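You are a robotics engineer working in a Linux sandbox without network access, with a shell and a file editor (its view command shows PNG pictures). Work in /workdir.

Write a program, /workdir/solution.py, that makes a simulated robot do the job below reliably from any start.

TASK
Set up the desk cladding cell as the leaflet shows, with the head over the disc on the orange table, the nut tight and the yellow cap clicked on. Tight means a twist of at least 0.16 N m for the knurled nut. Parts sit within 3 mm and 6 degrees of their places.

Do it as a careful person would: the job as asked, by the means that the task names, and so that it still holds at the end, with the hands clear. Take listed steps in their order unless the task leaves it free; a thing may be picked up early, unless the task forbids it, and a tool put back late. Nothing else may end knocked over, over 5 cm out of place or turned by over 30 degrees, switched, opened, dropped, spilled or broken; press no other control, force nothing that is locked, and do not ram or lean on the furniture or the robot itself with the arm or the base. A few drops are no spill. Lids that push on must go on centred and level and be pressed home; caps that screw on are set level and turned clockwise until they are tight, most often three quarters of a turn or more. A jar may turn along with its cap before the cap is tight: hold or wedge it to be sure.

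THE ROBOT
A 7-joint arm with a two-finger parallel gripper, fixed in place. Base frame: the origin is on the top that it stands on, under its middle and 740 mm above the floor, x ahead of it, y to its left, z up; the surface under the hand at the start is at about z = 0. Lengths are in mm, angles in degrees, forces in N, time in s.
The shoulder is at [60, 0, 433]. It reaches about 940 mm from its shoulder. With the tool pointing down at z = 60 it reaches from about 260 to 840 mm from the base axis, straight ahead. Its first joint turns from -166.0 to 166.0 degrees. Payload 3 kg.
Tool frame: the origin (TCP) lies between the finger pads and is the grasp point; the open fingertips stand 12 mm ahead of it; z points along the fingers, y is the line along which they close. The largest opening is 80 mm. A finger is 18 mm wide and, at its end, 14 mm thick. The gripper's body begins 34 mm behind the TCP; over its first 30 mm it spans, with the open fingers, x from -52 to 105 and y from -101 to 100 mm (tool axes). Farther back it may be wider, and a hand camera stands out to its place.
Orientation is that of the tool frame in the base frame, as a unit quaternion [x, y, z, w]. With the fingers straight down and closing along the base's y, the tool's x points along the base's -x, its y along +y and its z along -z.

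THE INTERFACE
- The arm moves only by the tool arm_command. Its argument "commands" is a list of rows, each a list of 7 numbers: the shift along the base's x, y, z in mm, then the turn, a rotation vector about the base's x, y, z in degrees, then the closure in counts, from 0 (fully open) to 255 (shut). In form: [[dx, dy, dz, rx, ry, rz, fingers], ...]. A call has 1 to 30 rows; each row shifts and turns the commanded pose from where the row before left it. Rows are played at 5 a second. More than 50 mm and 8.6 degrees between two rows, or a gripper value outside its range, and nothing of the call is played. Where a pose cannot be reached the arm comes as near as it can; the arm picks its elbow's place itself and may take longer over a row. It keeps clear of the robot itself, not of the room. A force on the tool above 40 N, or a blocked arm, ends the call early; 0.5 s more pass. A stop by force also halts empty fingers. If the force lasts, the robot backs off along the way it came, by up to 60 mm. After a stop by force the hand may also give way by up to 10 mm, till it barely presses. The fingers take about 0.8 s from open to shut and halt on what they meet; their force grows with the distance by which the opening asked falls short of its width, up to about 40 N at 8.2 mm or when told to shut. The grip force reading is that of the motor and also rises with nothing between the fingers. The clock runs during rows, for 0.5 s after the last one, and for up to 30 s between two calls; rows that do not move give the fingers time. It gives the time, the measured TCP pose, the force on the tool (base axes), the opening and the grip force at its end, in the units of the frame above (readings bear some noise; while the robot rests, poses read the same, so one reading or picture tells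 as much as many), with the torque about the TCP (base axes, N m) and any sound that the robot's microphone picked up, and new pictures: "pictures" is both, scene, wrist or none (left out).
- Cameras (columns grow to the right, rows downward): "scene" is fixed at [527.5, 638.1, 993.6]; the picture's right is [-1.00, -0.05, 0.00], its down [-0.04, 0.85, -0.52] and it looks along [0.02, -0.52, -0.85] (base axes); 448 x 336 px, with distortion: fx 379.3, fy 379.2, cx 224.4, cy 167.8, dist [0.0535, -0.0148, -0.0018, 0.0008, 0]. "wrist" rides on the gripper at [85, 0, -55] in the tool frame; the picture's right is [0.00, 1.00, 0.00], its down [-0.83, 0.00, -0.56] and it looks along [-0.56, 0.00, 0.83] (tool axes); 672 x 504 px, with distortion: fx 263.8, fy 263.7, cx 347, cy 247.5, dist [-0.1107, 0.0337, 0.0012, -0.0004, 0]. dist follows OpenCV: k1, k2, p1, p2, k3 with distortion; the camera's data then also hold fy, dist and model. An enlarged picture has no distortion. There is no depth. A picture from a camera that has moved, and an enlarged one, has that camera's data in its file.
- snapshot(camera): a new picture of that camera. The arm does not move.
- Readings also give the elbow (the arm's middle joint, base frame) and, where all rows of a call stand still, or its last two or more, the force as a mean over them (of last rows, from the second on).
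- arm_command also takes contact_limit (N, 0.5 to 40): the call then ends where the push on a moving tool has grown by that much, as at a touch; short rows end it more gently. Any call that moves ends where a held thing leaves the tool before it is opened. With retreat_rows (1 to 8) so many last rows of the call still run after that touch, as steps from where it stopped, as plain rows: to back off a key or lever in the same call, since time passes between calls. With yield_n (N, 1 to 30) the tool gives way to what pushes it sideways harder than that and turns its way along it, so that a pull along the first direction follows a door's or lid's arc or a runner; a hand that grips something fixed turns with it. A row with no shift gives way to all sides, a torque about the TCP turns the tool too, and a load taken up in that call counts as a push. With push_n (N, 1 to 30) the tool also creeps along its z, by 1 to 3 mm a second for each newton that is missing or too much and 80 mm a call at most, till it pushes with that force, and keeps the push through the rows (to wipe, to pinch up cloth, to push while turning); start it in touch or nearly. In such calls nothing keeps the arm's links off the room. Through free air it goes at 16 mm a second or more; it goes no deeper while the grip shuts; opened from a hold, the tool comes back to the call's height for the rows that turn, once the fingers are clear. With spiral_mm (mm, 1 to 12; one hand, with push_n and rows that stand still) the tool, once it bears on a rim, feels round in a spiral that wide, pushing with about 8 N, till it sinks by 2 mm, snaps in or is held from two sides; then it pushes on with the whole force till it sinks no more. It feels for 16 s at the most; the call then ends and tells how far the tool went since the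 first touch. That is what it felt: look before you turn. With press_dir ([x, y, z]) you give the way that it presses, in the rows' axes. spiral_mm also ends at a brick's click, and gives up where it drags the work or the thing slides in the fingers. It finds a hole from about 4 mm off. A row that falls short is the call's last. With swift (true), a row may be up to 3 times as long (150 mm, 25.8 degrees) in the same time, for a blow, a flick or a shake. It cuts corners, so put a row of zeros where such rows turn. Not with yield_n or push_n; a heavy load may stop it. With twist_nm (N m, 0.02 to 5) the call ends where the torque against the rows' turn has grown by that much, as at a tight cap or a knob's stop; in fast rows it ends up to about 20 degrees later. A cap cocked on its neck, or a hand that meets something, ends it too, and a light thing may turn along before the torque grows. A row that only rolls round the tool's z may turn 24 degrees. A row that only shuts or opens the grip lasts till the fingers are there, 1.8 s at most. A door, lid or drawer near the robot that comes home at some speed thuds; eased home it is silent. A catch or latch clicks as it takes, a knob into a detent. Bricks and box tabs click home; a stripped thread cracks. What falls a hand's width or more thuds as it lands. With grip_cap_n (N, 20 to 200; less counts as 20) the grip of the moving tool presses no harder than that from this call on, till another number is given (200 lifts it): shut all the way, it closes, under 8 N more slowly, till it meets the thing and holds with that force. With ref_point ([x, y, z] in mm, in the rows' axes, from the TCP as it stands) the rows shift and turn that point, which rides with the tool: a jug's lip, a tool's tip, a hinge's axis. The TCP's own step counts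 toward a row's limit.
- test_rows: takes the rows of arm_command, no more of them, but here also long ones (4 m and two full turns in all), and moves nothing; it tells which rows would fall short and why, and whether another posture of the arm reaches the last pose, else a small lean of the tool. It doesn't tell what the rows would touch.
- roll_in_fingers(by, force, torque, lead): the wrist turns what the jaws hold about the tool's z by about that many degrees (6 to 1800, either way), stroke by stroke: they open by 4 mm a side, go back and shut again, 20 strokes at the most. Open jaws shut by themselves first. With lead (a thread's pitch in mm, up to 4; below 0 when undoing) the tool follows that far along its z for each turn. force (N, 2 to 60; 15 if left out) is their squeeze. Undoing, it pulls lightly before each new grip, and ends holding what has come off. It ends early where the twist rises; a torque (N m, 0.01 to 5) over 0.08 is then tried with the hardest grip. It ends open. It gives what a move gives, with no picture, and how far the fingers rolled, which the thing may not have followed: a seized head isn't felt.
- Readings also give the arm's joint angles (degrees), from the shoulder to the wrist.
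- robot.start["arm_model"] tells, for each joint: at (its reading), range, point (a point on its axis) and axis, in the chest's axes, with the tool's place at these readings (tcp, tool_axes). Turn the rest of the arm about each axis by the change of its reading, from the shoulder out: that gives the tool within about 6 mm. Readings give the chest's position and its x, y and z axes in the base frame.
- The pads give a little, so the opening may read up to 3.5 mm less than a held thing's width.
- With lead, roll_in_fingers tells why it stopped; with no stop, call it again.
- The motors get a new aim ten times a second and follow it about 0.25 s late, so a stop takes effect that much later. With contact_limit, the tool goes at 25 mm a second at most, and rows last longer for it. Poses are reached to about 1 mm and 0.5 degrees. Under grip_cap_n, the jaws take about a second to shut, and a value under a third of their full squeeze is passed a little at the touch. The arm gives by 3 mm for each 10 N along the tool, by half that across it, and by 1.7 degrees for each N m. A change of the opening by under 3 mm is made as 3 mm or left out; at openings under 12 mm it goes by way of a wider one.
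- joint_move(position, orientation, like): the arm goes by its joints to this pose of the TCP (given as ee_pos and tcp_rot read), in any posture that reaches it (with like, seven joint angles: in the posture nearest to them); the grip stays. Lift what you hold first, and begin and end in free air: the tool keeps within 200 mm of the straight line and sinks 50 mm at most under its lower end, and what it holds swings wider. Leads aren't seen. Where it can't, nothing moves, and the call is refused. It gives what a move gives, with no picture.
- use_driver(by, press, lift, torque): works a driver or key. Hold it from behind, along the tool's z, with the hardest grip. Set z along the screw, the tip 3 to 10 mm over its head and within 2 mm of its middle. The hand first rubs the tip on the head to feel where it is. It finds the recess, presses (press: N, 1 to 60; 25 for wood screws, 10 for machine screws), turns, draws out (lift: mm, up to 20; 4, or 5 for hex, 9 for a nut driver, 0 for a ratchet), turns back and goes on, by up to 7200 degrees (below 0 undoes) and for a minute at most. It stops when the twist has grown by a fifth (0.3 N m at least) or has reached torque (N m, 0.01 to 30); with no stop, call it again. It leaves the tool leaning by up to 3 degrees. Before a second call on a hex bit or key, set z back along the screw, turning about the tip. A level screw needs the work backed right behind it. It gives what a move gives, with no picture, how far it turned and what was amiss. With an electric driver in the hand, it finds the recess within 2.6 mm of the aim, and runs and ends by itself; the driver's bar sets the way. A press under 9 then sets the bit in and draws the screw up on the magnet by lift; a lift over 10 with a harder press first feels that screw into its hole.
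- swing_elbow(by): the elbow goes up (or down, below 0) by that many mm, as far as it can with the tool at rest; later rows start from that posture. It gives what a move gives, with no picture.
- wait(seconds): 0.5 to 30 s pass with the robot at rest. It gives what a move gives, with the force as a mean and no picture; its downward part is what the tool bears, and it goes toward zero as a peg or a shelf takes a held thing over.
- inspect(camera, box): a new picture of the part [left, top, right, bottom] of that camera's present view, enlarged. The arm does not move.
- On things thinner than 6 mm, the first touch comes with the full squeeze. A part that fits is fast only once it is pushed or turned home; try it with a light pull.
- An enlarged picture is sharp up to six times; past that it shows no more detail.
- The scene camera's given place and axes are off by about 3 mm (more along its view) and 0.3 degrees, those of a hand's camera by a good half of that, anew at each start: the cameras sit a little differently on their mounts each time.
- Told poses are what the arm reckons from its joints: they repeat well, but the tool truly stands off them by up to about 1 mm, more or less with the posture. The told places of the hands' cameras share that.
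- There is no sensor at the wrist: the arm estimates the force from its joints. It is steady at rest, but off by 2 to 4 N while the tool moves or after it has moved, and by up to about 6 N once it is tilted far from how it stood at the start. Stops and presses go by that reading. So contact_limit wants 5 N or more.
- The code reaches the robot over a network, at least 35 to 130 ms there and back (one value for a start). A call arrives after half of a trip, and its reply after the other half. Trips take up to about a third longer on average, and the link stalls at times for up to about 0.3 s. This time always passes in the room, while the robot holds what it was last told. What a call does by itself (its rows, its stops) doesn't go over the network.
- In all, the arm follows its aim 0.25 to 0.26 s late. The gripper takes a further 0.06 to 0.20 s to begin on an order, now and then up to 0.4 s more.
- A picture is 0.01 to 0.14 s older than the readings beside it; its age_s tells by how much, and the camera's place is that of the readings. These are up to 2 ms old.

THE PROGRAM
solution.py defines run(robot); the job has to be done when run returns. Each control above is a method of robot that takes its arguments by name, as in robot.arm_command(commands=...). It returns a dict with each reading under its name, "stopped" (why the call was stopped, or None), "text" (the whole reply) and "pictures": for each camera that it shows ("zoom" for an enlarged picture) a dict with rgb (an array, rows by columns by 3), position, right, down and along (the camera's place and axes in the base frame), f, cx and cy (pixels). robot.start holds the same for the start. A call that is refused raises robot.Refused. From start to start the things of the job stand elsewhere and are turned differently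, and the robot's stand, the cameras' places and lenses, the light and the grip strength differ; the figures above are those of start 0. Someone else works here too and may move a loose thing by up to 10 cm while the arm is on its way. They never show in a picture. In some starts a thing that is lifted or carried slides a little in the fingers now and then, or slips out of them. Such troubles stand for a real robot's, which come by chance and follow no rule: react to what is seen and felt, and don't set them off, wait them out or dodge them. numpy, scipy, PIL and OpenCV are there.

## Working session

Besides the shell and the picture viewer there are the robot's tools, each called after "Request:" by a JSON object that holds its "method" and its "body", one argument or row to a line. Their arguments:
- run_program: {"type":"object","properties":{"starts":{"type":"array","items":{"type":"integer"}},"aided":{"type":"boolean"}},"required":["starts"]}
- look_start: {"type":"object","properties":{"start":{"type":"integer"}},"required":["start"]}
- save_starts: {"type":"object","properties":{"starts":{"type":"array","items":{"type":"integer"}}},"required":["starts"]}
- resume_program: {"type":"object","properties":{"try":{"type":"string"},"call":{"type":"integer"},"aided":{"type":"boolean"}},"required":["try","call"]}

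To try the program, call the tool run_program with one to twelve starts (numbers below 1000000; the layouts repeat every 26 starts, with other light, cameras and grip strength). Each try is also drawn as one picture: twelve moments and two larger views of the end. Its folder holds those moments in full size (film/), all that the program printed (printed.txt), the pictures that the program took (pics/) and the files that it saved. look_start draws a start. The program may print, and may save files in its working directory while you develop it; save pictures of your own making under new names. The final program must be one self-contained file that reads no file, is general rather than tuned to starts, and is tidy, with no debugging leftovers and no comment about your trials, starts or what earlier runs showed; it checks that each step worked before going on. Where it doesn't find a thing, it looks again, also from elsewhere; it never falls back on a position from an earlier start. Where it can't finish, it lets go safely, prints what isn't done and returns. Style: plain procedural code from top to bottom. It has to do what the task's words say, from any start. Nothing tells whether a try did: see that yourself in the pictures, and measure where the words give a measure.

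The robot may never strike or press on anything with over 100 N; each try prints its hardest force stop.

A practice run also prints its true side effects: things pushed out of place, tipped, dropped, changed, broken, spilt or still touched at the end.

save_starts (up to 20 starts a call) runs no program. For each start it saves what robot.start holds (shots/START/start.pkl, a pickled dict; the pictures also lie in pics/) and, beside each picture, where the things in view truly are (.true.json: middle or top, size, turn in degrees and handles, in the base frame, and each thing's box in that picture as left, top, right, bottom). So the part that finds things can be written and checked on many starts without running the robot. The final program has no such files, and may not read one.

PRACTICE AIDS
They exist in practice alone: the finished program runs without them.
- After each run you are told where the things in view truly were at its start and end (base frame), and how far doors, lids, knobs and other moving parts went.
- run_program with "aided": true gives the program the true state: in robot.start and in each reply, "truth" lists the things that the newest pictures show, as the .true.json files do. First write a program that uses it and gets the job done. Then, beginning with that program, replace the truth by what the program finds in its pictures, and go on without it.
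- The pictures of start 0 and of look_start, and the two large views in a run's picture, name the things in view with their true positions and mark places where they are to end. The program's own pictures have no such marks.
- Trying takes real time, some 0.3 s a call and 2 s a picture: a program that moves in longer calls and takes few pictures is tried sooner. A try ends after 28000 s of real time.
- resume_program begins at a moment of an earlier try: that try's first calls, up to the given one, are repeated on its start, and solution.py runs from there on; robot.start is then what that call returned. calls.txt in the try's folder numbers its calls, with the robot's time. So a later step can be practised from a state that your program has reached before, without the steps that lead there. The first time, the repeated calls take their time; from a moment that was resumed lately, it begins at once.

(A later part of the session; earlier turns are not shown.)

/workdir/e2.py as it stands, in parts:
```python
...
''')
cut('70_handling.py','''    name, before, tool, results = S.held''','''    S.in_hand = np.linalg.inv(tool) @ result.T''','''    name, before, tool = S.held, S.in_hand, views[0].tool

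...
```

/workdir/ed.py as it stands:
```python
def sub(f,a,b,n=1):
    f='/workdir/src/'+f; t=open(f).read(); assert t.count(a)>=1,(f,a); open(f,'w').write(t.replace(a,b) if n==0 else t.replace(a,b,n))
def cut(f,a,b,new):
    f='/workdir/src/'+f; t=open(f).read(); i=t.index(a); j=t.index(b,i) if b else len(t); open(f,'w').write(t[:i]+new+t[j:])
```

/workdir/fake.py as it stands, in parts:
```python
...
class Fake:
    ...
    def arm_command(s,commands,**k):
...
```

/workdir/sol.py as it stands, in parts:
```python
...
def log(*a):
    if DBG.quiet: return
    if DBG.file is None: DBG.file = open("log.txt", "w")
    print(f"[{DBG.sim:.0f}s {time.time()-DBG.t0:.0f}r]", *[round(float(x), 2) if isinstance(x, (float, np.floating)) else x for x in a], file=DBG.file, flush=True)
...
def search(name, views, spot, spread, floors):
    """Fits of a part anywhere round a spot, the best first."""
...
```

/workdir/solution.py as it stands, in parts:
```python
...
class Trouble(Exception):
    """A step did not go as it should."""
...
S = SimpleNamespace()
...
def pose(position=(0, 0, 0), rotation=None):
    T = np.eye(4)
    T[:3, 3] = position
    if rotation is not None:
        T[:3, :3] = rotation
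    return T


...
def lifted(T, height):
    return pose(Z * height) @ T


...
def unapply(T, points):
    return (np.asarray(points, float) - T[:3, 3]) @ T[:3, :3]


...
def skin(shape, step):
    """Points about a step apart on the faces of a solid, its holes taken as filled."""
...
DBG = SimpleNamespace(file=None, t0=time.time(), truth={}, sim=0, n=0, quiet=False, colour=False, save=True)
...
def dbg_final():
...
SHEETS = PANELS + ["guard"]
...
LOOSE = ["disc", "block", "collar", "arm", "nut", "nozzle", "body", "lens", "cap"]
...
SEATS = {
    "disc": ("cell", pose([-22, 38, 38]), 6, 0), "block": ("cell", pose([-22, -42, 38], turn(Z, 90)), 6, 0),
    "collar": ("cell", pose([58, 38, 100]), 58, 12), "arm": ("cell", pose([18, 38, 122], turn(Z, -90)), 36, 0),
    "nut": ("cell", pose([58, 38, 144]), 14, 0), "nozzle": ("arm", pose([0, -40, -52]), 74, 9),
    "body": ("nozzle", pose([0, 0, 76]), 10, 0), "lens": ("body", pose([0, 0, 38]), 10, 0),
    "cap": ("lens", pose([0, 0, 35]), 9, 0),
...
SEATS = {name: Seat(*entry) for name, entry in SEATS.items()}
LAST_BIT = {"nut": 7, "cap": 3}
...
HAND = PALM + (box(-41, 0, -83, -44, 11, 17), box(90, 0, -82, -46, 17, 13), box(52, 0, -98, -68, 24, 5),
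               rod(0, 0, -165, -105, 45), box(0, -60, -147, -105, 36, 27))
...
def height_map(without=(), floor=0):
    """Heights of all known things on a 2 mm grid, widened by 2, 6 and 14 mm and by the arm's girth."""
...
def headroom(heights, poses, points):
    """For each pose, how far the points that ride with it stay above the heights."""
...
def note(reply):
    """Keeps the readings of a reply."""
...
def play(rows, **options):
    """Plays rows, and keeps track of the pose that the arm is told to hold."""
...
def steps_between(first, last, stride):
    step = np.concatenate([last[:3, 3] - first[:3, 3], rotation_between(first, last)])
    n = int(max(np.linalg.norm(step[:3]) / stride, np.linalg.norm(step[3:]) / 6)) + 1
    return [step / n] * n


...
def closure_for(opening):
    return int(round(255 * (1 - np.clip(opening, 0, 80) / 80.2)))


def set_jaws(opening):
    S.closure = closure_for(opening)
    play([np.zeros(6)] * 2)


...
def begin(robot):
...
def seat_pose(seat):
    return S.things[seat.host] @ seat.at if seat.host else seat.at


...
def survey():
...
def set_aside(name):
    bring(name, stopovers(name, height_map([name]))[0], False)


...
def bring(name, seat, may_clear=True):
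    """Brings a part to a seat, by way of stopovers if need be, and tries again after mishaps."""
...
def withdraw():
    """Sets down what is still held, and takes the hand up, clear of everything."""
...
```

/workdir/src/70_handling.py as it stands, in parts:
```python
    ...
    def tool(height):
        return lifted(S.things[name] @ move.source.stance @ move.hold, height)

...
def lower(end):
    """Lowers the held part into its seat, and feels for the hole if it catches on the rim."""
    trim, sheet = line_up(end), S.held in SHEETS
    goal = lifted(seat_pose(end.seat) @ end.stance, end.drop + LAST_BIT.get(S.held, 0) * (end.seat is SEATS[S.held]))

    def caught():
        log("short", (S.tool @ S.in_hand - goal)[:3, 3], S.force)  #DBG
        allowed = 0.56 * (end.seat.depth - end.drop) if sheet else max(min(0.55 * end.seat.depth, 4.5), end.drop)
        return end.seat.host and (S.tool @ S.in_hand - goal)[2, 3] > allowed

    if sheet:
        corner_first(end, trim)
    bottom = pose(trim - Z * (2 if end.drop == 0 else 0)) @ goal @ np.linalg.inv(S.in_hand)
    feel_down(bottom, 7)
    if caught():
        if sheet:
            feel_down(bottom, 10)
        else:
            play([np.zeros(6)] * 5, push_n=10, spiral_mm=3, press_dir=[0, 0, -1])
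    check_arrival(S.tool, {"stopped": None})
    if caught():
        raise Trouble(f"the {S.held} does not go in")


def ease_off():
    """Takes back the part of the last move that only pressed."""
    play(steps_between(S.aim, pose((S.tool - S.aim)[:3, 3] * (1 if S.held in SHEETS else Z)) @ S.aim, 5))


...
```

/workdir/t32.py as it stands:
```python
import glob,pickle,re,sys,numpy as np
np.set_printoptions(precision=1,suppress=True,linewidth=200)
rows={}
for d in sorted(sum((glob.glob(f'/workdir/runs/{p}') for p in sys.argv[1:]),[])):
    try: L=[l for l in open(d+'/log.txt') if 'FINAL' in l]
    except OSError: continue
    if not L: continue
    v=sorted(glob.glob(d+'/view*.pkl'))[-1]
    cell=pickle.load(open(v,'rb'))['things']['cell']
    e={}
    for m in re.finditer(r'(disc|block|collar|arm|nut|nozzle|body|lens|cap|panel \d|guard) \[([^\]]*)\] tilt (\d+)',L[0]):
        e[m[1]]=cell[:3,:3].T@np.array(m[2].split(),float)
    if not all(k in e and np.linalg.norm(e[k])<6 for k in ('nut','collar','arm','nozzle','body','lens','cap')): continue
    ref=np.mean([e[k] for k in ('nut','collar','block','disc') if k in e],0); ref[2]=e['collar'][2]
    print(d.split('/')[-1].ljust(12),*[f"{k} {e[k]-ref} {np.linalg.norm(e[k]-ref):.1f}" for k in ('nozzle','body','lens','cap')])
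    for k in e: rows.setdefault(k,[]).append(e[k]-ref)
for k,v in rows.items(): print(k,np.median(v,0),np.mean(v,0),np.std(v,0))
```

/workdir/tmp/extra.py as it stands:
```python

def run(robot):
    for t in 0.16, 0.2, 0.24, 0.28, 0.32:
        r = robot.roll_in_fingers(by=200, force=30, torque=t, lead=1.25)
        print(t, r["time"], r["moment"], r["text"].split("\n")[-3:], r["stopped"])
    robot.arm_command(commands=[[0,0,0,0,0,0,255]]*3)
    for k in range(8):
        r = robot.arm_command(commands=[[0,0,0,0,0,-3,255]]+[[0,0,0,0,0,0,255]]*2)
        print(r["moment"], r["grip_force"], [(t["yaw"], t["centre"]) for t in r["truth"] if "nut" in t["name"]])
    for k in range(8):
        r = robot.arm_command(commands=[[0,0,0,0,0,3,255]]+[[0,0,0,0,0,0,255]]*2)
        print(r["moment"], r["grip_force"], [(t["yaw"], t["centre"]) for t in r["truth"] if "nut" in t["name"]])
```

```bash
cd /workdir; python3 lg.py '022*' 'TROUBLE|phantom|push|stopped in row [0-9]+: the force on the tool (was|rose)|above 40|stopover|refused|heard.*(thud|crack)' | cut -c1-170; python3 t32.py '022*' | head -9
```

```text
== 022_start1
67 TROUBLE the disc has slid in the fingers
135 TROUBLE the collar slipped in the fingers
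515 TROUBLE the lens slipped in the fingers
526 plan lens to None stopover cost 8.88 0.02 0.0 grip [0. 0. 33.] leans [1 0] askew [0 0] drop 0.0
742 TROUBLE the guard slipped in the fingers
873 refused 3 [-5. 13. 15. 169. 39. 0. -30.] [18. -5. 9. 163. -53. -10. -65.]
879 refused 3 [17. -5. 11. 163. -49. -10. -68.] [40. -22. 4. 157. -147. -21. -99.]
879 refused 2 [17. -5. 11. 163. -49. -10. -68.] [29. -13. 7. 160. -98. -15. -83.]
== 022_start14
568 TROUBLE the panel 1 has slid in the fingers
691 TROUBLE the guard has slid in the fingers
702 TROUBLE the guard has slid in the fingers
725 TROUBLE the guard has slid in the fingers
729 plan guard to rack stopover cost 6.05 0.0 0.75 grip [-0.46 0.32 33.91] leans [20 20] askew [0 -1] drop 0.0
863 TROUBLE the panel 3 does not sit right
917 TROUBLE the panel 3 does not sit right
== 022_start15
838 refused 3 [14. -18. 6. 166. -82. -13. -27.] [19. -47. 26. 164. -123. -29. -93.]
838 refused 2 [14. -18. 6. 166. -82. -13. -27.] [17. -32. 16. 165. -102. -21. -60.]
== 022_start16
== 022_start17
167 TROUBLE the arm slipped in the fingers
222 TROUBLE the nut slipped in the fingers
696 TROUBLE the guard slipped in the fingers
817 TROUBLE the guard slipped in the fingers
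== 022_start18
57 phantom nut [418.07 -464.05 7.5] 0.4
234 phantom nut [416.49 -463.34 7.51] 0.44
243 plan nut to None stopover cost 4.97 0.24 0.24 grip [0. 0. 15.] leans [10 10] askew [0 0] drop 0.0
731 TROUBLE the panel 2 does not sit right
== 022_start4
123 . [477.7 367.6 106.2] heard: thud stopped: the held thing left the tool
123 TROUBLE the block slipped in the fingers
218 TROUBLE the arm slipped in the fingers
450 push nozzle [348.68 630.97 36.36] [243.08 640.21 36.36] tight [175. 100. 90. -2.36 12.19 -5.09 78. 18.15] [0.41 0.28]
497 plan nozzle to None stopover cost 7.69 0.04 0.05 grip [0. 0. 60.] leans [2 3] askew [0 0] drop 0.0
694 TROUBLE the panel 1 has slid in the fingers
837 TROUBLE the guard does not sit right
== 022_start6
202 plan nut to None stopover cost 6.31 1.58 0.24 grip [0. 0. 15.] leans [10 10] askew [0 0] drop 0.0
249 plan nut to None stopover cost 6.31 1.58 0.24 grip [0. 0. 15.] leans [10 10] askew [0 0] drop 0.0
772 TROUBLE the guard does not sit right
== 022_start8
177 push nozzle [683.1 37.11 61.82] [664.69 -67.28 61.82] tight [260. 100. 90. 8.14 16.8 -15.9 78. 33.56] [0.02 0.04]
213 plan nozzle to None stopover cost 13.6 2.73 1.13 grip [0. 0. 60.] leans [50 28] askew [0 0] drop 0.0
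264 TROUBLE the nozzle is not where it was
275 phantom nozzle [524.88 421.66 13.33] 0.55
288 phantom nozzle [542.79 206.57 51.37] 0.51
340 plan arm to None stopover cost 9.0 0.0 0.0 grip [0. -57.9 13.] leans [0 0] askew [0 0] drop 0.0
408 plan nut to None stopover cost 5.71 0.62 0.59 grip [0. 0. 15.] leans [20 20] askew [0 0] drop 0.0
022_start1   nozzle [ 1.1 -0.2 -2. ] 2.3 body [ 0.1 -0.1 -2. ] 2.0 lens [ 0.1 -0.1 -2. ] 2.0 cap [-0.9 -0.1 -1. ] 1.4
022_start14  nozzle [ 1.5  0.6 -2. ] 2.6 body [-1.2  0.7 -2. ] 2.4 lens [-1.9  1.4 -2. ] 3.1 cap [-2.7  0.6 -1. ] 2.9
022_start15  nozzle [ 1.1 -1.  -2. ] 2.5 body [ 0.1 -0.9 -2. ] 2.2 lens [ 0.   0.1 -2. ] 2.0 cap [-0.9 -0.  -1. ] 1.4
022_start16  nozzle [ 1.3  1.1 -2. ] 2.6 body [ 0.7  0.5 -2. ] 2.2 lens [-0.1  1.2 -2. ] 2.4 cap [-1.5  1.1 -1. ] 2.1
022_start17  nozzle [ 1.  1. -2.] 2.5 body [ 0.   1.1 -2. ] 2.3 lens [ 0.   1.1 -2. ] 2.3 cap [-1.  1. -1.] 1.7
022_start18  nozzle [-0.  -1.1 -1. ] 1.5 body [-0. -1. -1.] 1.4 lens [-1. -2. -2.] 3.0 cap [-2.  -2.1 -1. ] 3.1
022_start4   nozzle [ 1.   0.9 -2. ] 2.4 body [-0.   0.9 -2. ] 2.2 lens [-0.   0.9 -2. ] 2.2 cap [-1.   0.8 -1. ] 1.7
022_start6   nozzle [ 1.5  0.5 -2. ] 2.5 body [ 0.7  1.3 -2. ] 2.5 lens [ 0.8  1.3 -2. ] 2.5 cap [-0.7  1.2 -1. ] 1.7
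022_start8   nozzle [ 0.9 -0.2 -2. ] 2.2 body [ 0.8 -0.1 -2. ] 2.2 lens [-0.5 -0.  -2. ] 2.1 cap [-0.5 -0.2 -1. ] 1.1
```

View /workdir/runs/022_start16/film.png

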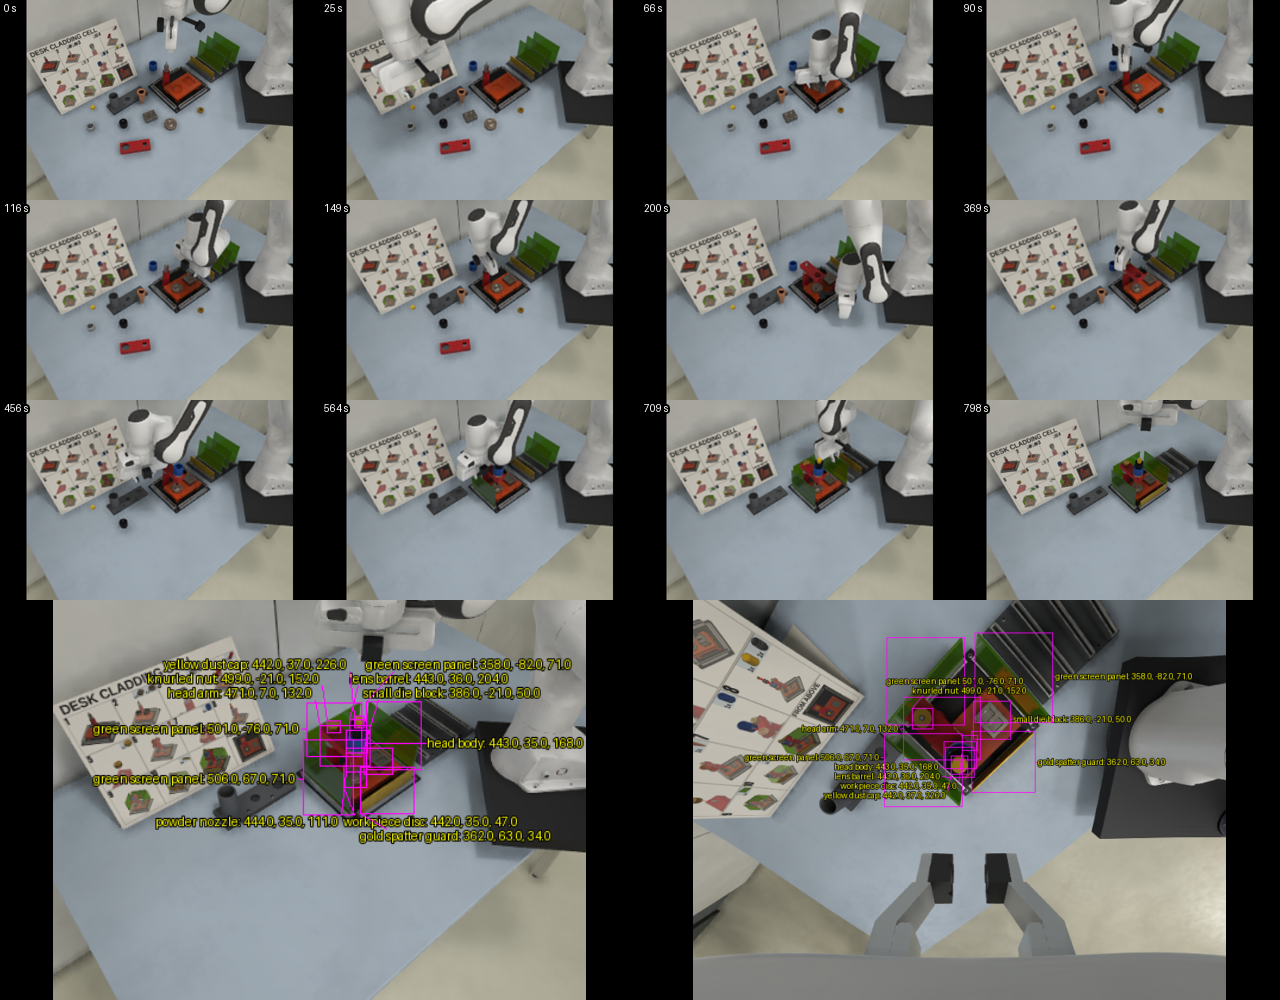

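```bash
cd /workdir && grep -n -E "stopped" runs/022_start16/log.txt | grep -v "as much as was asked" | cut -c1-260; python3 lg.py 022_start17 -v 680:735 | grep -v -E "view|travel" | cut -c1-150
```

```text
170:[109s 158r]    . [386.6, -20.5, 58.7] F [0.4, -3.3, -4.4] op 55.8 24.1 q [ -7  32  11 158  34 -12 -77] the tool went since the first touch: [0.3, 0.5, -0.4] stopped in row 5: it sank and bears again, or is held from two sides; the commanded pose is now the
228:[152s 197r]    . [499.6, -21.5, 125.5] F [0.2, -1.3, -1.0] op 33.3 23.9 q [  0  23  -3 141 -10  24 -22] stopped in row 1: the force on the tool passed its limit at 40 N (the readings are from after the stop); the commanded pose is now the measured one
277:[188s 247r]    . [478.0, 0.2, 137.0] F [-0.6, 0.2, -1.8] op 43.8 23.8 q [  -1   18    1  151   -3   10 -132] the tool went since the first touch: [-0.8, 0.4, -19.7] stopped in row 5: it sank and bears again, or is held from two sides; the commanded pose is
342:[369s 450r]    . [499.6, -21.1, 157.4] F [-1.4, 0.6, -0.4] op 41.4 0.1 q [  7  17  -8 148   9  15   9] fingers rolled: 43.0 strokes: 2 stopped: the twist at the wrist rose to the torque asked for
== 022_start17
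684 . [499.2 356.6 336.0] F [0.4 -0.5 -0.2] op 15.8 0.0 q [38 15 0 111 4 66 -101]
688 . [324.8 177.7 157.1] F [-0.3 -0.4 0.7] op 15.8 0.1 q [29 6 5 164 16 19 19]
689 . [325.6 177.7 111.4] F [-0.6 -0.1 2.5] op 15.8 0.2 q [28 17 7 161 19 11 15]
689 part guard share 0.51 0.83 moved [0.01 1.2 -0.] [-0.1 0. 0.03]
692 . [325.1 178.6 72.0] F [-0.4 -0.9 0.6] op 15.8 0.1 q [26 27 9 158 20 4 14]
692 part guard share 0.46 0.65 moved [-0.01 -0.03 0.] [-0.32 0. -0.03]
694 . [325.3 178.7 42.2] F [0.5 1.0 2.0] op 15.8 0.1 q [26 34 9 155 20 0 14]
695 . [325.3 178.7 42.2] F [0.8 0.8 2.2] op 3.8 35.9 q [26 34 9 155 20 0 14]
695 grip guard 4 3.8 [0.8 0.8 2.2]
696 . [324.9 178.6 77.5] F [-0.6 -0.4 0.1] op 0.0 28.1 q [27 25 8 158 20 5 14] stopped in row 4: the held thing left the tool
696 TROUBLE the guard slipped in the fingers
698 . [324.5 178.4 157.2] F [-0.3 0.4 -0.6] op 0.0 28.3 q [31 6 3 164 15 19 20]
700 . [378.2 315.4 314.6] F [0.2 0.3 -0.5] op 0.0 28.1 q [46 8 0 125 -6 75 53]
700 host rack share 0.52 moved [0.65 0.73 0.24] [-0.14 -0.06 0.12]
700 register rack 0.39 [-0.75 -0.76 0.03] [0.27 0.39 0.38]
700 at seat guard rack [0.79 0.79 0.79 0.8] [-0.04 -0.25 0.18] [-0.57 0.34 -0.16]
700 seated guard 0.31 0.68 TRUE-EST [-0.3 0.7 0.8] tilt 0/0.7
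700 plan guard to rack final cost 1.08 0.46 0.62 grip [0. 0. 34.] leans [10 10] askew [1 0] drop 0.0
709 . [378.1 315.3 314.1] F [0.5 -0.1 0.3] op 14.9 0.0 q [47 8 0 125 -6 75 54]
711 . [325.8 178.4 112.0] F [-0.8 0.2 1.3] op 14.9 0.1 q [27 17 7 161 16 12 18]
711 part guard share 0.54 0.83 moved [0. 0.13 0.] [-0.38 0. 0.3]
713 . [326.1 178.2 72.6] F [0.2 0.5 2.3] op 14.9 0.1 q [26 26 8 158 16 5 17]
713 part guard share 0.51 0.75 moved [-0.01 -0.05 0.] [-0.05 -0. -0.04]
716 . [326.2 178.8 42.2] F [-0.2 -0.2 0.7] op 14.9 0.0 q [25 34 8 155 16 1 17]
717 . [325.7 179.0 42.3] F [0.4 0.8 0.6] op 3.8 35.7 q [26 33 8 155 16 1 17]
717 grip guard 4 3.8 [0.4 0.8 0.6]
718 . [325.9 178.5 78.3] F [1.0 -0.8 -0.8] op 3.8 35.6 q [28 25 7 158 16 6 18]
718 truth gold spatter guard [324.0 179.0 68.0] yaw 0.0 tilt 1
720 . [325.6 122.3 153.2] F [-0.6 -0.2 -0.8] op 3.8 36.4 q [22 4 4 168 13 17 12]
720 truth gold spatter guard [324.0 122.0 143.0] yaw 0.0 tilt 0
721 . [325.9 122.5 108.2] F [0.1 -0.8 0.8] op 3.8 35.9 q [20 16 7 165 18 8 8]
721 truth gold spatter guard [324.0 123.0 98.0] yaw 0.0 tilt 0
721 host rack share 0.58 moved [-0.36 0.2 0.5] [0. -0.05 -0.08]
721 register rack 0.5 [-2.66 -1.05 0.28] [0.38 0.42 0.5]
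721 held guard share 0.61 4 moved [0.96 -0.11 -0.4] [0.17 -0.32 -0.04] first 0.61 0.63 TRUE-EST [-0.7 0.6 0.3] tilt 0/0.3
725 . [325.8 122.4 70.2] F [-0.2 -0.8 0.1] op 3.8 36.2 q [17 26 9 162 18 1 7]
725 truth gold spatter guard [325.0 123.0 60.0] yaw 0.0 tilt 0
725 host rack share 0.6 moved [0.1 -0.05 0.14] [-0.07 -0.11 0.02]
725 register rack 0.5 [-0.21 -0.63 1.13] [0.5 0.48 0.5]
725 held guard share 0.76 4 moved [-0.13 -0.1 -0.25] [0.18 0.08 0.04] first 0.76 0.91 TRUE-EST [0.2 0.8 0.1] tilt 0/0.4
727 . [325.8 122.4 66.0] F [0.5 -0.3 -0.2] op 3.8 36.0 q [16 28 10 161 18 1 7]
727 truth gold spatter guard [324.0 122.0 56.0] yaw 0.0 tilt 0
728 . [326.8 123.0 63.4] F [-0.2 -1.1 0.6] op 3.8 36.1 q [16 28 10 161 18 0 7]
728 truth gold spatter guard [325.0 123.0 53.0] yaw 0.0 tilt 0
729 . [326.5 123.4 60.4] F [0.4 -0.1 0.2] op 3.8 36.3 q [16 29 10 161 18 0 7]
729 truth gold spatter guard [325.0 123.0 51.0] yaw 0.0 tilt 0
729 steer [-0.24 -0.56 0.08] [-0.07 0.22 0.]
729 corner [5.1 5.1 4.6 4.6 4.1 4.1]
730 . [325.1 122.5 68.6] F [-1.0 0.3 -0.4] op 3.8 35.8 q [16 26 8 159 17 8 7]
730 truth gold spatter guard [323.0 123.0 59.0] yaw 0.0 tilt 5
732 . [325.3 122.7 58.4] F [-0.2 -1.1 -0.1] op 3.8 36.3 q [16 29 8 158 17 7 6]
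732 truth gold spatter guard [323.0 123.0 48.0] yaw 0.0 tilt 5
733 . [330.7 122.0 57.5] F [-4.0 -0.4 1.3] op 3.8 35.5 q [16 29 8 158 17 8 6]
733 truth gold spatter guard [329.0 122.0 48.0] yaw 0.0 tilt 5
735 . [328.0 122.6 52.0] F [-3.1 0.4 1.2] op 3.8 36.2 q [16 31 9 160 18 -1 7]
735 truth gold spatter guard [327.0 122.0 42.0] yaw 0.0 tilt 0
```

```bash
cd /workdir && python3 lg.py 022_start16 -v 140:160 | grep -v -E "view|travel" | cut -c1-170; cat > t33.py <<'E'
import glob,re,sys,numpy as np
for f in sorted(sum((glob.glob(f'/workdir/runs/{p}/log.txt') for p in sys.argv[1:]),[])):
    g=None; last=[]
    for l in open(f):
        m=re.match(r'\[(\d+)s \d+r\]\s+(.*)',l)
        if not m: continue
        t,s=int(m[1]),m[2]
        if s.startswith('. '):
            p=np.array(re.match(r'\. \[(.*?)\]',s)[1].split(','),float); last.append((t,p,re.search(r'op (\S+)',s)[1],'left the tool' in s))
        if s.startswith('grip '): g=last[-1]; n=len(last)
        if 'slipped in' in s and g:
            print(f.split('/')[-2],s.split()[2],'dt',t-g[0],'calls',len(last)-n,'from',g[1].round(),'prev',last[-2][1].round(),'now',last[-1][1].round(),'op',last[-1][2],last[-1][3])
E
python3 t33.py '017*' '018*' '019*' '021*' '022*'
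```

```text
== 022_start16
141 . [499.7 -21.2 186.8] F [-0.8 -0.5 -1.6] op 33.3 24.2 q [3 13 -4 143 -8 33 -24]
141 truth height collar [499.0 -21.0 178.0] yaw 26.0 tilt 1
142 . [499.7 -21.0 184.8] F [-0.5 -0.5 -1.4] op 33.3 24.3 q [3 14 -4 143 -8 32 -24]
142 truth height collar [499.0 -22.0 175.0] yaw 26.0 tilt 1
142 . [499.6 -21.2 181.9] F [-0.8 -0.6 -1.9] op 33.3 23.8 q [3 14 -4 143 -8 32 -24]
142 truth height collar [499.0 -21.0 173.0] yaw 26.0 tilt 1
142 steer [0.14 -0.03 -0.02] [0.11 -0.24 0.]
149 . [499.7 -21.7 136.6] F [0.0 -1.4 -1.5] op 33.3 24.4 q [0 21 -3 142 -10 26 -22]
149 truth height collar [499.0 -22.0 127.0] yaw 26.0 tilt 1
151 . [499.5 -21.6 126.3] F [1.0 -1.4 -1.5] op 33.3 23.8 q [0 23 -3 141 -10 24 -22]
151 truth height collar [499.0 -22.0 117.0] yaw 26.0 tilt 1
151 short [-0.24 -0.37 -0.88] [1. -1.4 -1.5]
151 short [-0.24 -0.37 -0.88] [1. -1.4 -1.5]
152 . [499.6 -21.5 125.5] F [0.2 -1.3 -1.0] op 33.3 23.9 q [0 23 -3 141 -10 24 -22] stopped in row 1: the force on the tool passed its limit at 40 N (the readings are fro
154 . [499.6 -21.6 125.5] F [0.6 -1.3 -1.4] op 45.3 0.1 q [0 23 -3 141 -10 24 -22]
154 truth height collar [499.0 -22.0 111.0] yaw 26.0 tilt 0
155 . [499.9 -21.1 185.7] F [0.4 -0.6 -0.9] op 45.3 0.1 q [0 13 -2 143 -9 32 -24]
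155 part collar share 0.79 0.81 moved [0.08 -0.34 -0.74] [0.35 -1.02 -0.03]
155 seated collar 0.35 1.08 TRUE-EST [-0.3 -0. 0.4] tilt 0/1.1
155 plan arm to cell final cost 0.0 0.0 0.0 grip [0. 10. 13.] leans [0 0] askew [0 0] drop 0.0
160 . [499.9 -21.1 185.4] F [0.3 -0.6 -0.7] op 55.2 0.1 q [0 13 -2 143 -9 32 -24]
017_start4 disc dt 3 calls 3 from [305. 497.  20.] prev [305. 497. 105.] now [302. 461. 131.] op 0.0 True
017_start5 block dt 3 calls 2 from [252. 422.  20.] prev [251. 421.  60.] now [277. 396. 103.] op 0.0 True
017_start5 block dt 3 calls 2 from [263. 410.  20.] prev [263. 410.  59.] now [279. 389.  92.] op 1.5 True
017_start5 body dt 2 calls 1 from [ 86. 433.  38.] prev [ 86. 433.  38.] now [ 86. 433.  78.] op 10.8 True
017_start8 nozzle dt 5 calls 4 from [672.  45.  66.] prev [671.  45. 194.] now [672.  45. 241.] op 0.0 True
017_start8 nozzle dt 5 calls 5 from [668.  45.  65.] prev [667.  45. 240.] now [642. 228. 208.] op 0.0 True
017_start8 lens dt 1 calls 1 from [412. 221.  31.] prev [412. 221.  31.] now [412. 221.  71.] op 4.9 True
018_start8 nozzle dt 3 calls 3 from [672.  45.  65.] prev [671.  45. 149.] now [644. 226. 136.] op 0.0 True
018_start8 nozzle dt 3 calls 2 from [440. 338.  25.] prev [440. 338.  65.] now [433. 330.  75.] op 0.0 True
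018_start8 nozzle dt 4 calls 2 from [558. 499.  21.] prev [558. 499.  60.] now [526. 450.  63.] op 0.0 True
019_start1 collar dt 8 calls 3 from [271. 734.  21.] prev [397. 557. 177.] now [393. 356. 226.] op 0.0 True
019_start5 nozzle dt 13 calls 6 from [347. 429.  20.] prev [410. 562. 189.] now [411. 562. 184.] op 19.2 True
019_start5 nut dt 1 calls 1 from [159. 408.  14.] prev [159. 408.  14.] now [159. 408.  51.] op 0.0 True
019_start8 nozzle dt 5 calls 2 from [829. 250. 106.] prev [829. 249. 200.] now [695. 191. 268.] op 30.4 True
021_start13 nut dt 5 calls 2 from [329. 779.  18.] prev [329. 779.  57.] now [182. 687.  46.] op 0.0 True
022_start1 collar dt 1 calls 1 from [271. 735.  21.] prev [271. 735.  21.] now [272. 736.  61.] op 0.0 True
022_start1 lens dt 3 calls 2 from [380. 694.  30.] prev [380. 694.  70.] now [399. 654. 140.] op 0.0 True
022_start1 guard dt 1 calls 1 from [326.  79.  43.] prev [326.  79.  43.] now [326.  79.  78.] op 0.0 True
022_start17 arm dt 2 calls 1 from [299. 633.  15.] prev [299. 633.  15.] now [299. 633.  55.] op 9.9 True
022_start17 nut dt 1 calls 1 from [174. 706.  14.] prev [174. 706.  14.] now [173. 706.  51.] op 0.0 True
022_start17 guard dt 1 calls 1 from [325. 179.  42.] prev [325. 179.  42.] now [325. 179.  78.] op 0.0 True
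022_start17 guard dt 2 calls 1 from [336. 123.  56.] prev [336. 123.  56.] now [336. 123.  86.] op 0.0 True
022_start4 block dt 3 calls 3 from [477. 368.  20.] prev [477. 367. 105.] now [478. 368. 106.] op 2.0 True
022_start4 arm dt 2 calls 2 from [281. 687.  16.] prev [281. 687.  55.] now [282. 689.  97.] op 0.0 True
```

```bash
cd /workdir && cat build.py res.py
python3 lg.py 022_start8 150:420 | grep -v -E "^[0-9]+ (host|register|held|part|short|grip|climbing|check)" | cut -c1-170
```

```text
import sys,glob,re
final='final' in sys.argv
extra=[a for a in sys.argv[1:] if a.endswith('.py')]
fs=sorted(f for f in glob.glob('/workdir/src/[1-9]*.py'))
if not final: fs.insert(1,'/workdir/src/05_debug.py')
t=''.join(open(f).read() for f in fs+extra)
if final: t=''.join(l for l in t.splitlines(True) if '#DBG' not in l)
open('/workdir/solution.py','w').write(t.rstrip()+'\n')
if not final and not extra: open('/workdir/sol.py','w').write(t)
# usage: res.py RUN VIEW 'code' : builds solution.py that goes on from the state saved with that view
import sys,pickle,base64,subprocess,re,os,textwrap,numpy as np
run,k,code=sys.argv[1],int(sys.argv[2]),sys.argv[3]
d=pickle.load(open(f'runs/{run}/view{k:03d}.pkl','rb')); d.pop('view')
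st=pickle.load(open(f"shots/{int(run.split('start')[1])}/start.pkl",'rb')); st={a:b for a,b in st.items() if a!='truth'}
for p in st['pictures'].values(): p['rgb']=np.asarray(p['rgb']).shape
scene=None
for j in range(k,0,-1):
    v=pickle.load(open(f'runs/{run}/view{j:03d}.pkl','rb'))['view']
    if v.get('slack'): scene=v['T']; break
if os.path.exists(f'tmp/{run}_scene.npy'): scene=np.load(f'tmp/{run}_scene.npy')
def plain(x):
    return {a:plain(b) for a,b in x.items()} if isinstance(x,dict) else [plain(a) for a in x] if isinstance(x,(list,tuple)) else x.tolist() if hasattr(x,'tolist') else x
open('tmp/extra.py','w').write(f'''

def run(robot):
    d, st, scene = {plain(d)!r}, {plain(st)!r}, {plain(scene)!r}
    for p in st["pictures"].values(): p["rgb"] = np.zeros(p["rgb"], np.uint8)
    begin(SimpleNamespace(start=st)); S.robot = robot; note(robot.wait(seconds=0.5)); S.aim = S.tool
    S.closure = closure_for(S.opening); S.cameras["scene"].T = np.array(scene)
    S.things = {{k: np.array(T) for k, T in d["things"].items()}}; S.mount_error = np.array(d["mount_error"])
    S.seated = {{k: next(o for o in list(SEATS.values()) + IN_RACK + [IN_TUBE] if o.host == s[0] and np.allclose(o.at, s[1])) for k, s in d["seated"].items()}}
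    try:
{textwrap.indent(code,' '*8)}
    except Trouble as trouble:
        print("Gave up:", trouble)
    withdraw()
    dbg_final()
''')
subprocess.run(['python3','build.py','tmp/extra.py'])
t=None
for l in open(f'runs/{run}/log.txt'):
    if re.search(rf'\bview {k}$',l.strip()): t=int(re.match(r'\[(\d+)s',l)[1])
print([l.strip() for l in open(f'runs/{run}/calls.txt') if re.match(r'\d+ [\d.]+ s',l) and abs(float(l.split()[1])-t)<1.2])
== 022_start8
177 seated collar 0.06 1.21 TRUE-EST [0.1 0.5 0.6] tilt 0/1.2
177 push nozzle [683.1 37.11 61.82] [664.69 -67.28 61.82] tight [260. 100. 90. 8.14 16.8 -15.9 78. 33.56] [0.02 0.04]
213 found nozzle [659.87 -46.67 43.29] 180 0.69 113.4 guess 0.91 TRUE-EST [0.1 0.7 -0.3] tilt 180/179.8
213 plan nozzle to None stopover cost 13.6 2.73 1.13 grip [0. 0. 60.] leans [50 28] askew [0 0] drop 0.0
252 plan nozzle to holder final cost 5.69 2.84 2.85 grip [0. 0. 85.] leans [51 50] askew [0 0] drop 3.08
264 TROUBLE the nozzle is not where it was
275 phantom nozzle [524.88 421.66 13.33] 0.55
288 phantom nozzle [542.79 206.57 51.37] 0.51
302 found nozzle [525.37 422.06 10.65] 79 0.54 54.74 guess 0.46 TRUE-EST [-0.4 -0.1 2.4] tilt 78/78.8
302 plan nozzle to holder final cost 3.81 1.82 1.99 grip [0. 0. 85.] leans [39 40] askew [0 0] drop 3.08
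340 seated nozzle 1.12 0.14 TRUE-EST [0.4 1.4 0.3] tilt 0/0.1
340 plan arm to None stopover cost 9.0 0.0 0.0 grip [0. -57.9 13.] leans [0 0] askew [0 0] drop 0.0
372 plan arm to cell final cost 0.01 0.01 0.0 grip [0. 10. 13.] leans [1 0] askew [-1 0] drop 0.0
408 seated arm 0.64 1.93 TRUE-EST [0.4 0.5 0.2] tilt 2/1.9
408 plan nut to None stopover cost 5.71 0.62 0.59 grip [0. 0. 15.] leans [20 20] askew [0 0] drop 0.0
```

```bash
cd /workdir && python3 - <<'E'
from ed import *
H='70_handling.py'
sub(H,'''    goal = lifted(seat_pose(end.seat) @ end.stance, end.drop + LAST_BIT.get(S.held, 0) * (end.seat is SEATS[S.held]))
''','''    goal = lifted(seat_pose(end.seat) @ end.stance, end.drop + LAST_BIT.get(S.held, 0) * (end.seat is SEATS[S.held]))
    if end.drop:
        goal = lifted(goal, np.clip(4 - headroom(height_map().tight, goal[None] @ np.linalg.inv(S.in_hand), skin(HAND, 7))[0], 0, 2.5))
''')
sub(H,'''    play(steps_between(S.aim, pose((S.tool - S.aim)[:3, 3] * (1 if S.held in SHEETS else Z)) @ S.aim, 5))
''','''    give = (S.tool - S.aim)[:3, 3]
    play(steps_between(S.aim, pose([*give[:2] * (S.held in SHEETS), max(give[2], 0)]) @ S.aim, 5))
''')
E
cat > tmp/drops.py <<'E'


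_by_joints, _take, _travel = by_joints, take, travel
DBG.dropped, DBG.budget = {}, None
DROP_NAMES = LOOSE
def travel(tool, joints, ground):
    if S.held in DROP_NAMES and S.held not in DBG.dropped:
        whole = np.linalg.norm((tool - S.tool)[:3, 3]) * 1.15
        DBG.budget = DBG.rng.uniform(20, whole)
    else:
        DBG.budget = None
    _travel(tool, joints, ground)
    DBG.budget = None
def by_joints(tool, joints, halvings=3):
    way = (tool - S.tool)[:3, 3]; d = np.linalg.norm(way)
    if DBG.budget is not None and S.held:
        if DBG.budget < d:
            DBG.dropped[S.held] = 1
            share = DBG.budget / d; DBG.budget = None
            n = int(d / 40) + 1; k = max(1, int(round(n * share)))
            steps = steps_between(S.aim, tool, 40); k = max(1, int(len(steps) * share)); wide = closure_for(S.opening + 14)
            rows = [[*r, 255 if i < k - 2 else wide] for i, r in enumerate(steps[:k + 1])][-30:] + [[0] * 6 + [wide]] * 2
            reply = note(S.robot.arm_command(commands=rows[:30])); S.aim = S.tool
            log("FORCED DROP", S.held, S.tool[:3, 3], "cell", unapply(S.things["cell"], S.tool[:3, 3]), reply.get("heard"))
            set_jaws(0)
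            raise Trouble(f"the {S.held} slipped in the fingers")
        DBG.budget -= d
    return _by_joints(tool, joints, halvings)
def run(robot):
    begin(robot)
    DBG.rng = np.random.default_rng(int(abs(robot.start["ee_pos"][0] * 1000 + robot.start["ee_pos"][1] * 10)))
    try:
        survey()
        for name in LOOSE:
            if name == "arm":
                for other in filter(hemmed_in_later, LOOSE[4:]):
                    with suppress(Trouble):
                        set_aside(other)
            bring(name, SEATS[name])
    except Trouble as trouble:
        print("Gave up:", trouble)
    withdraw()
    dbg_final()
    print("Not done:", [name for name in LOOSE if S.seated.get(name) is not SEATS[name]])
E
python3 build.py tmp/drops.py && python3 -c "import ast;ast.parse(open('solution.py').read())"
```

```text
(no output)
```

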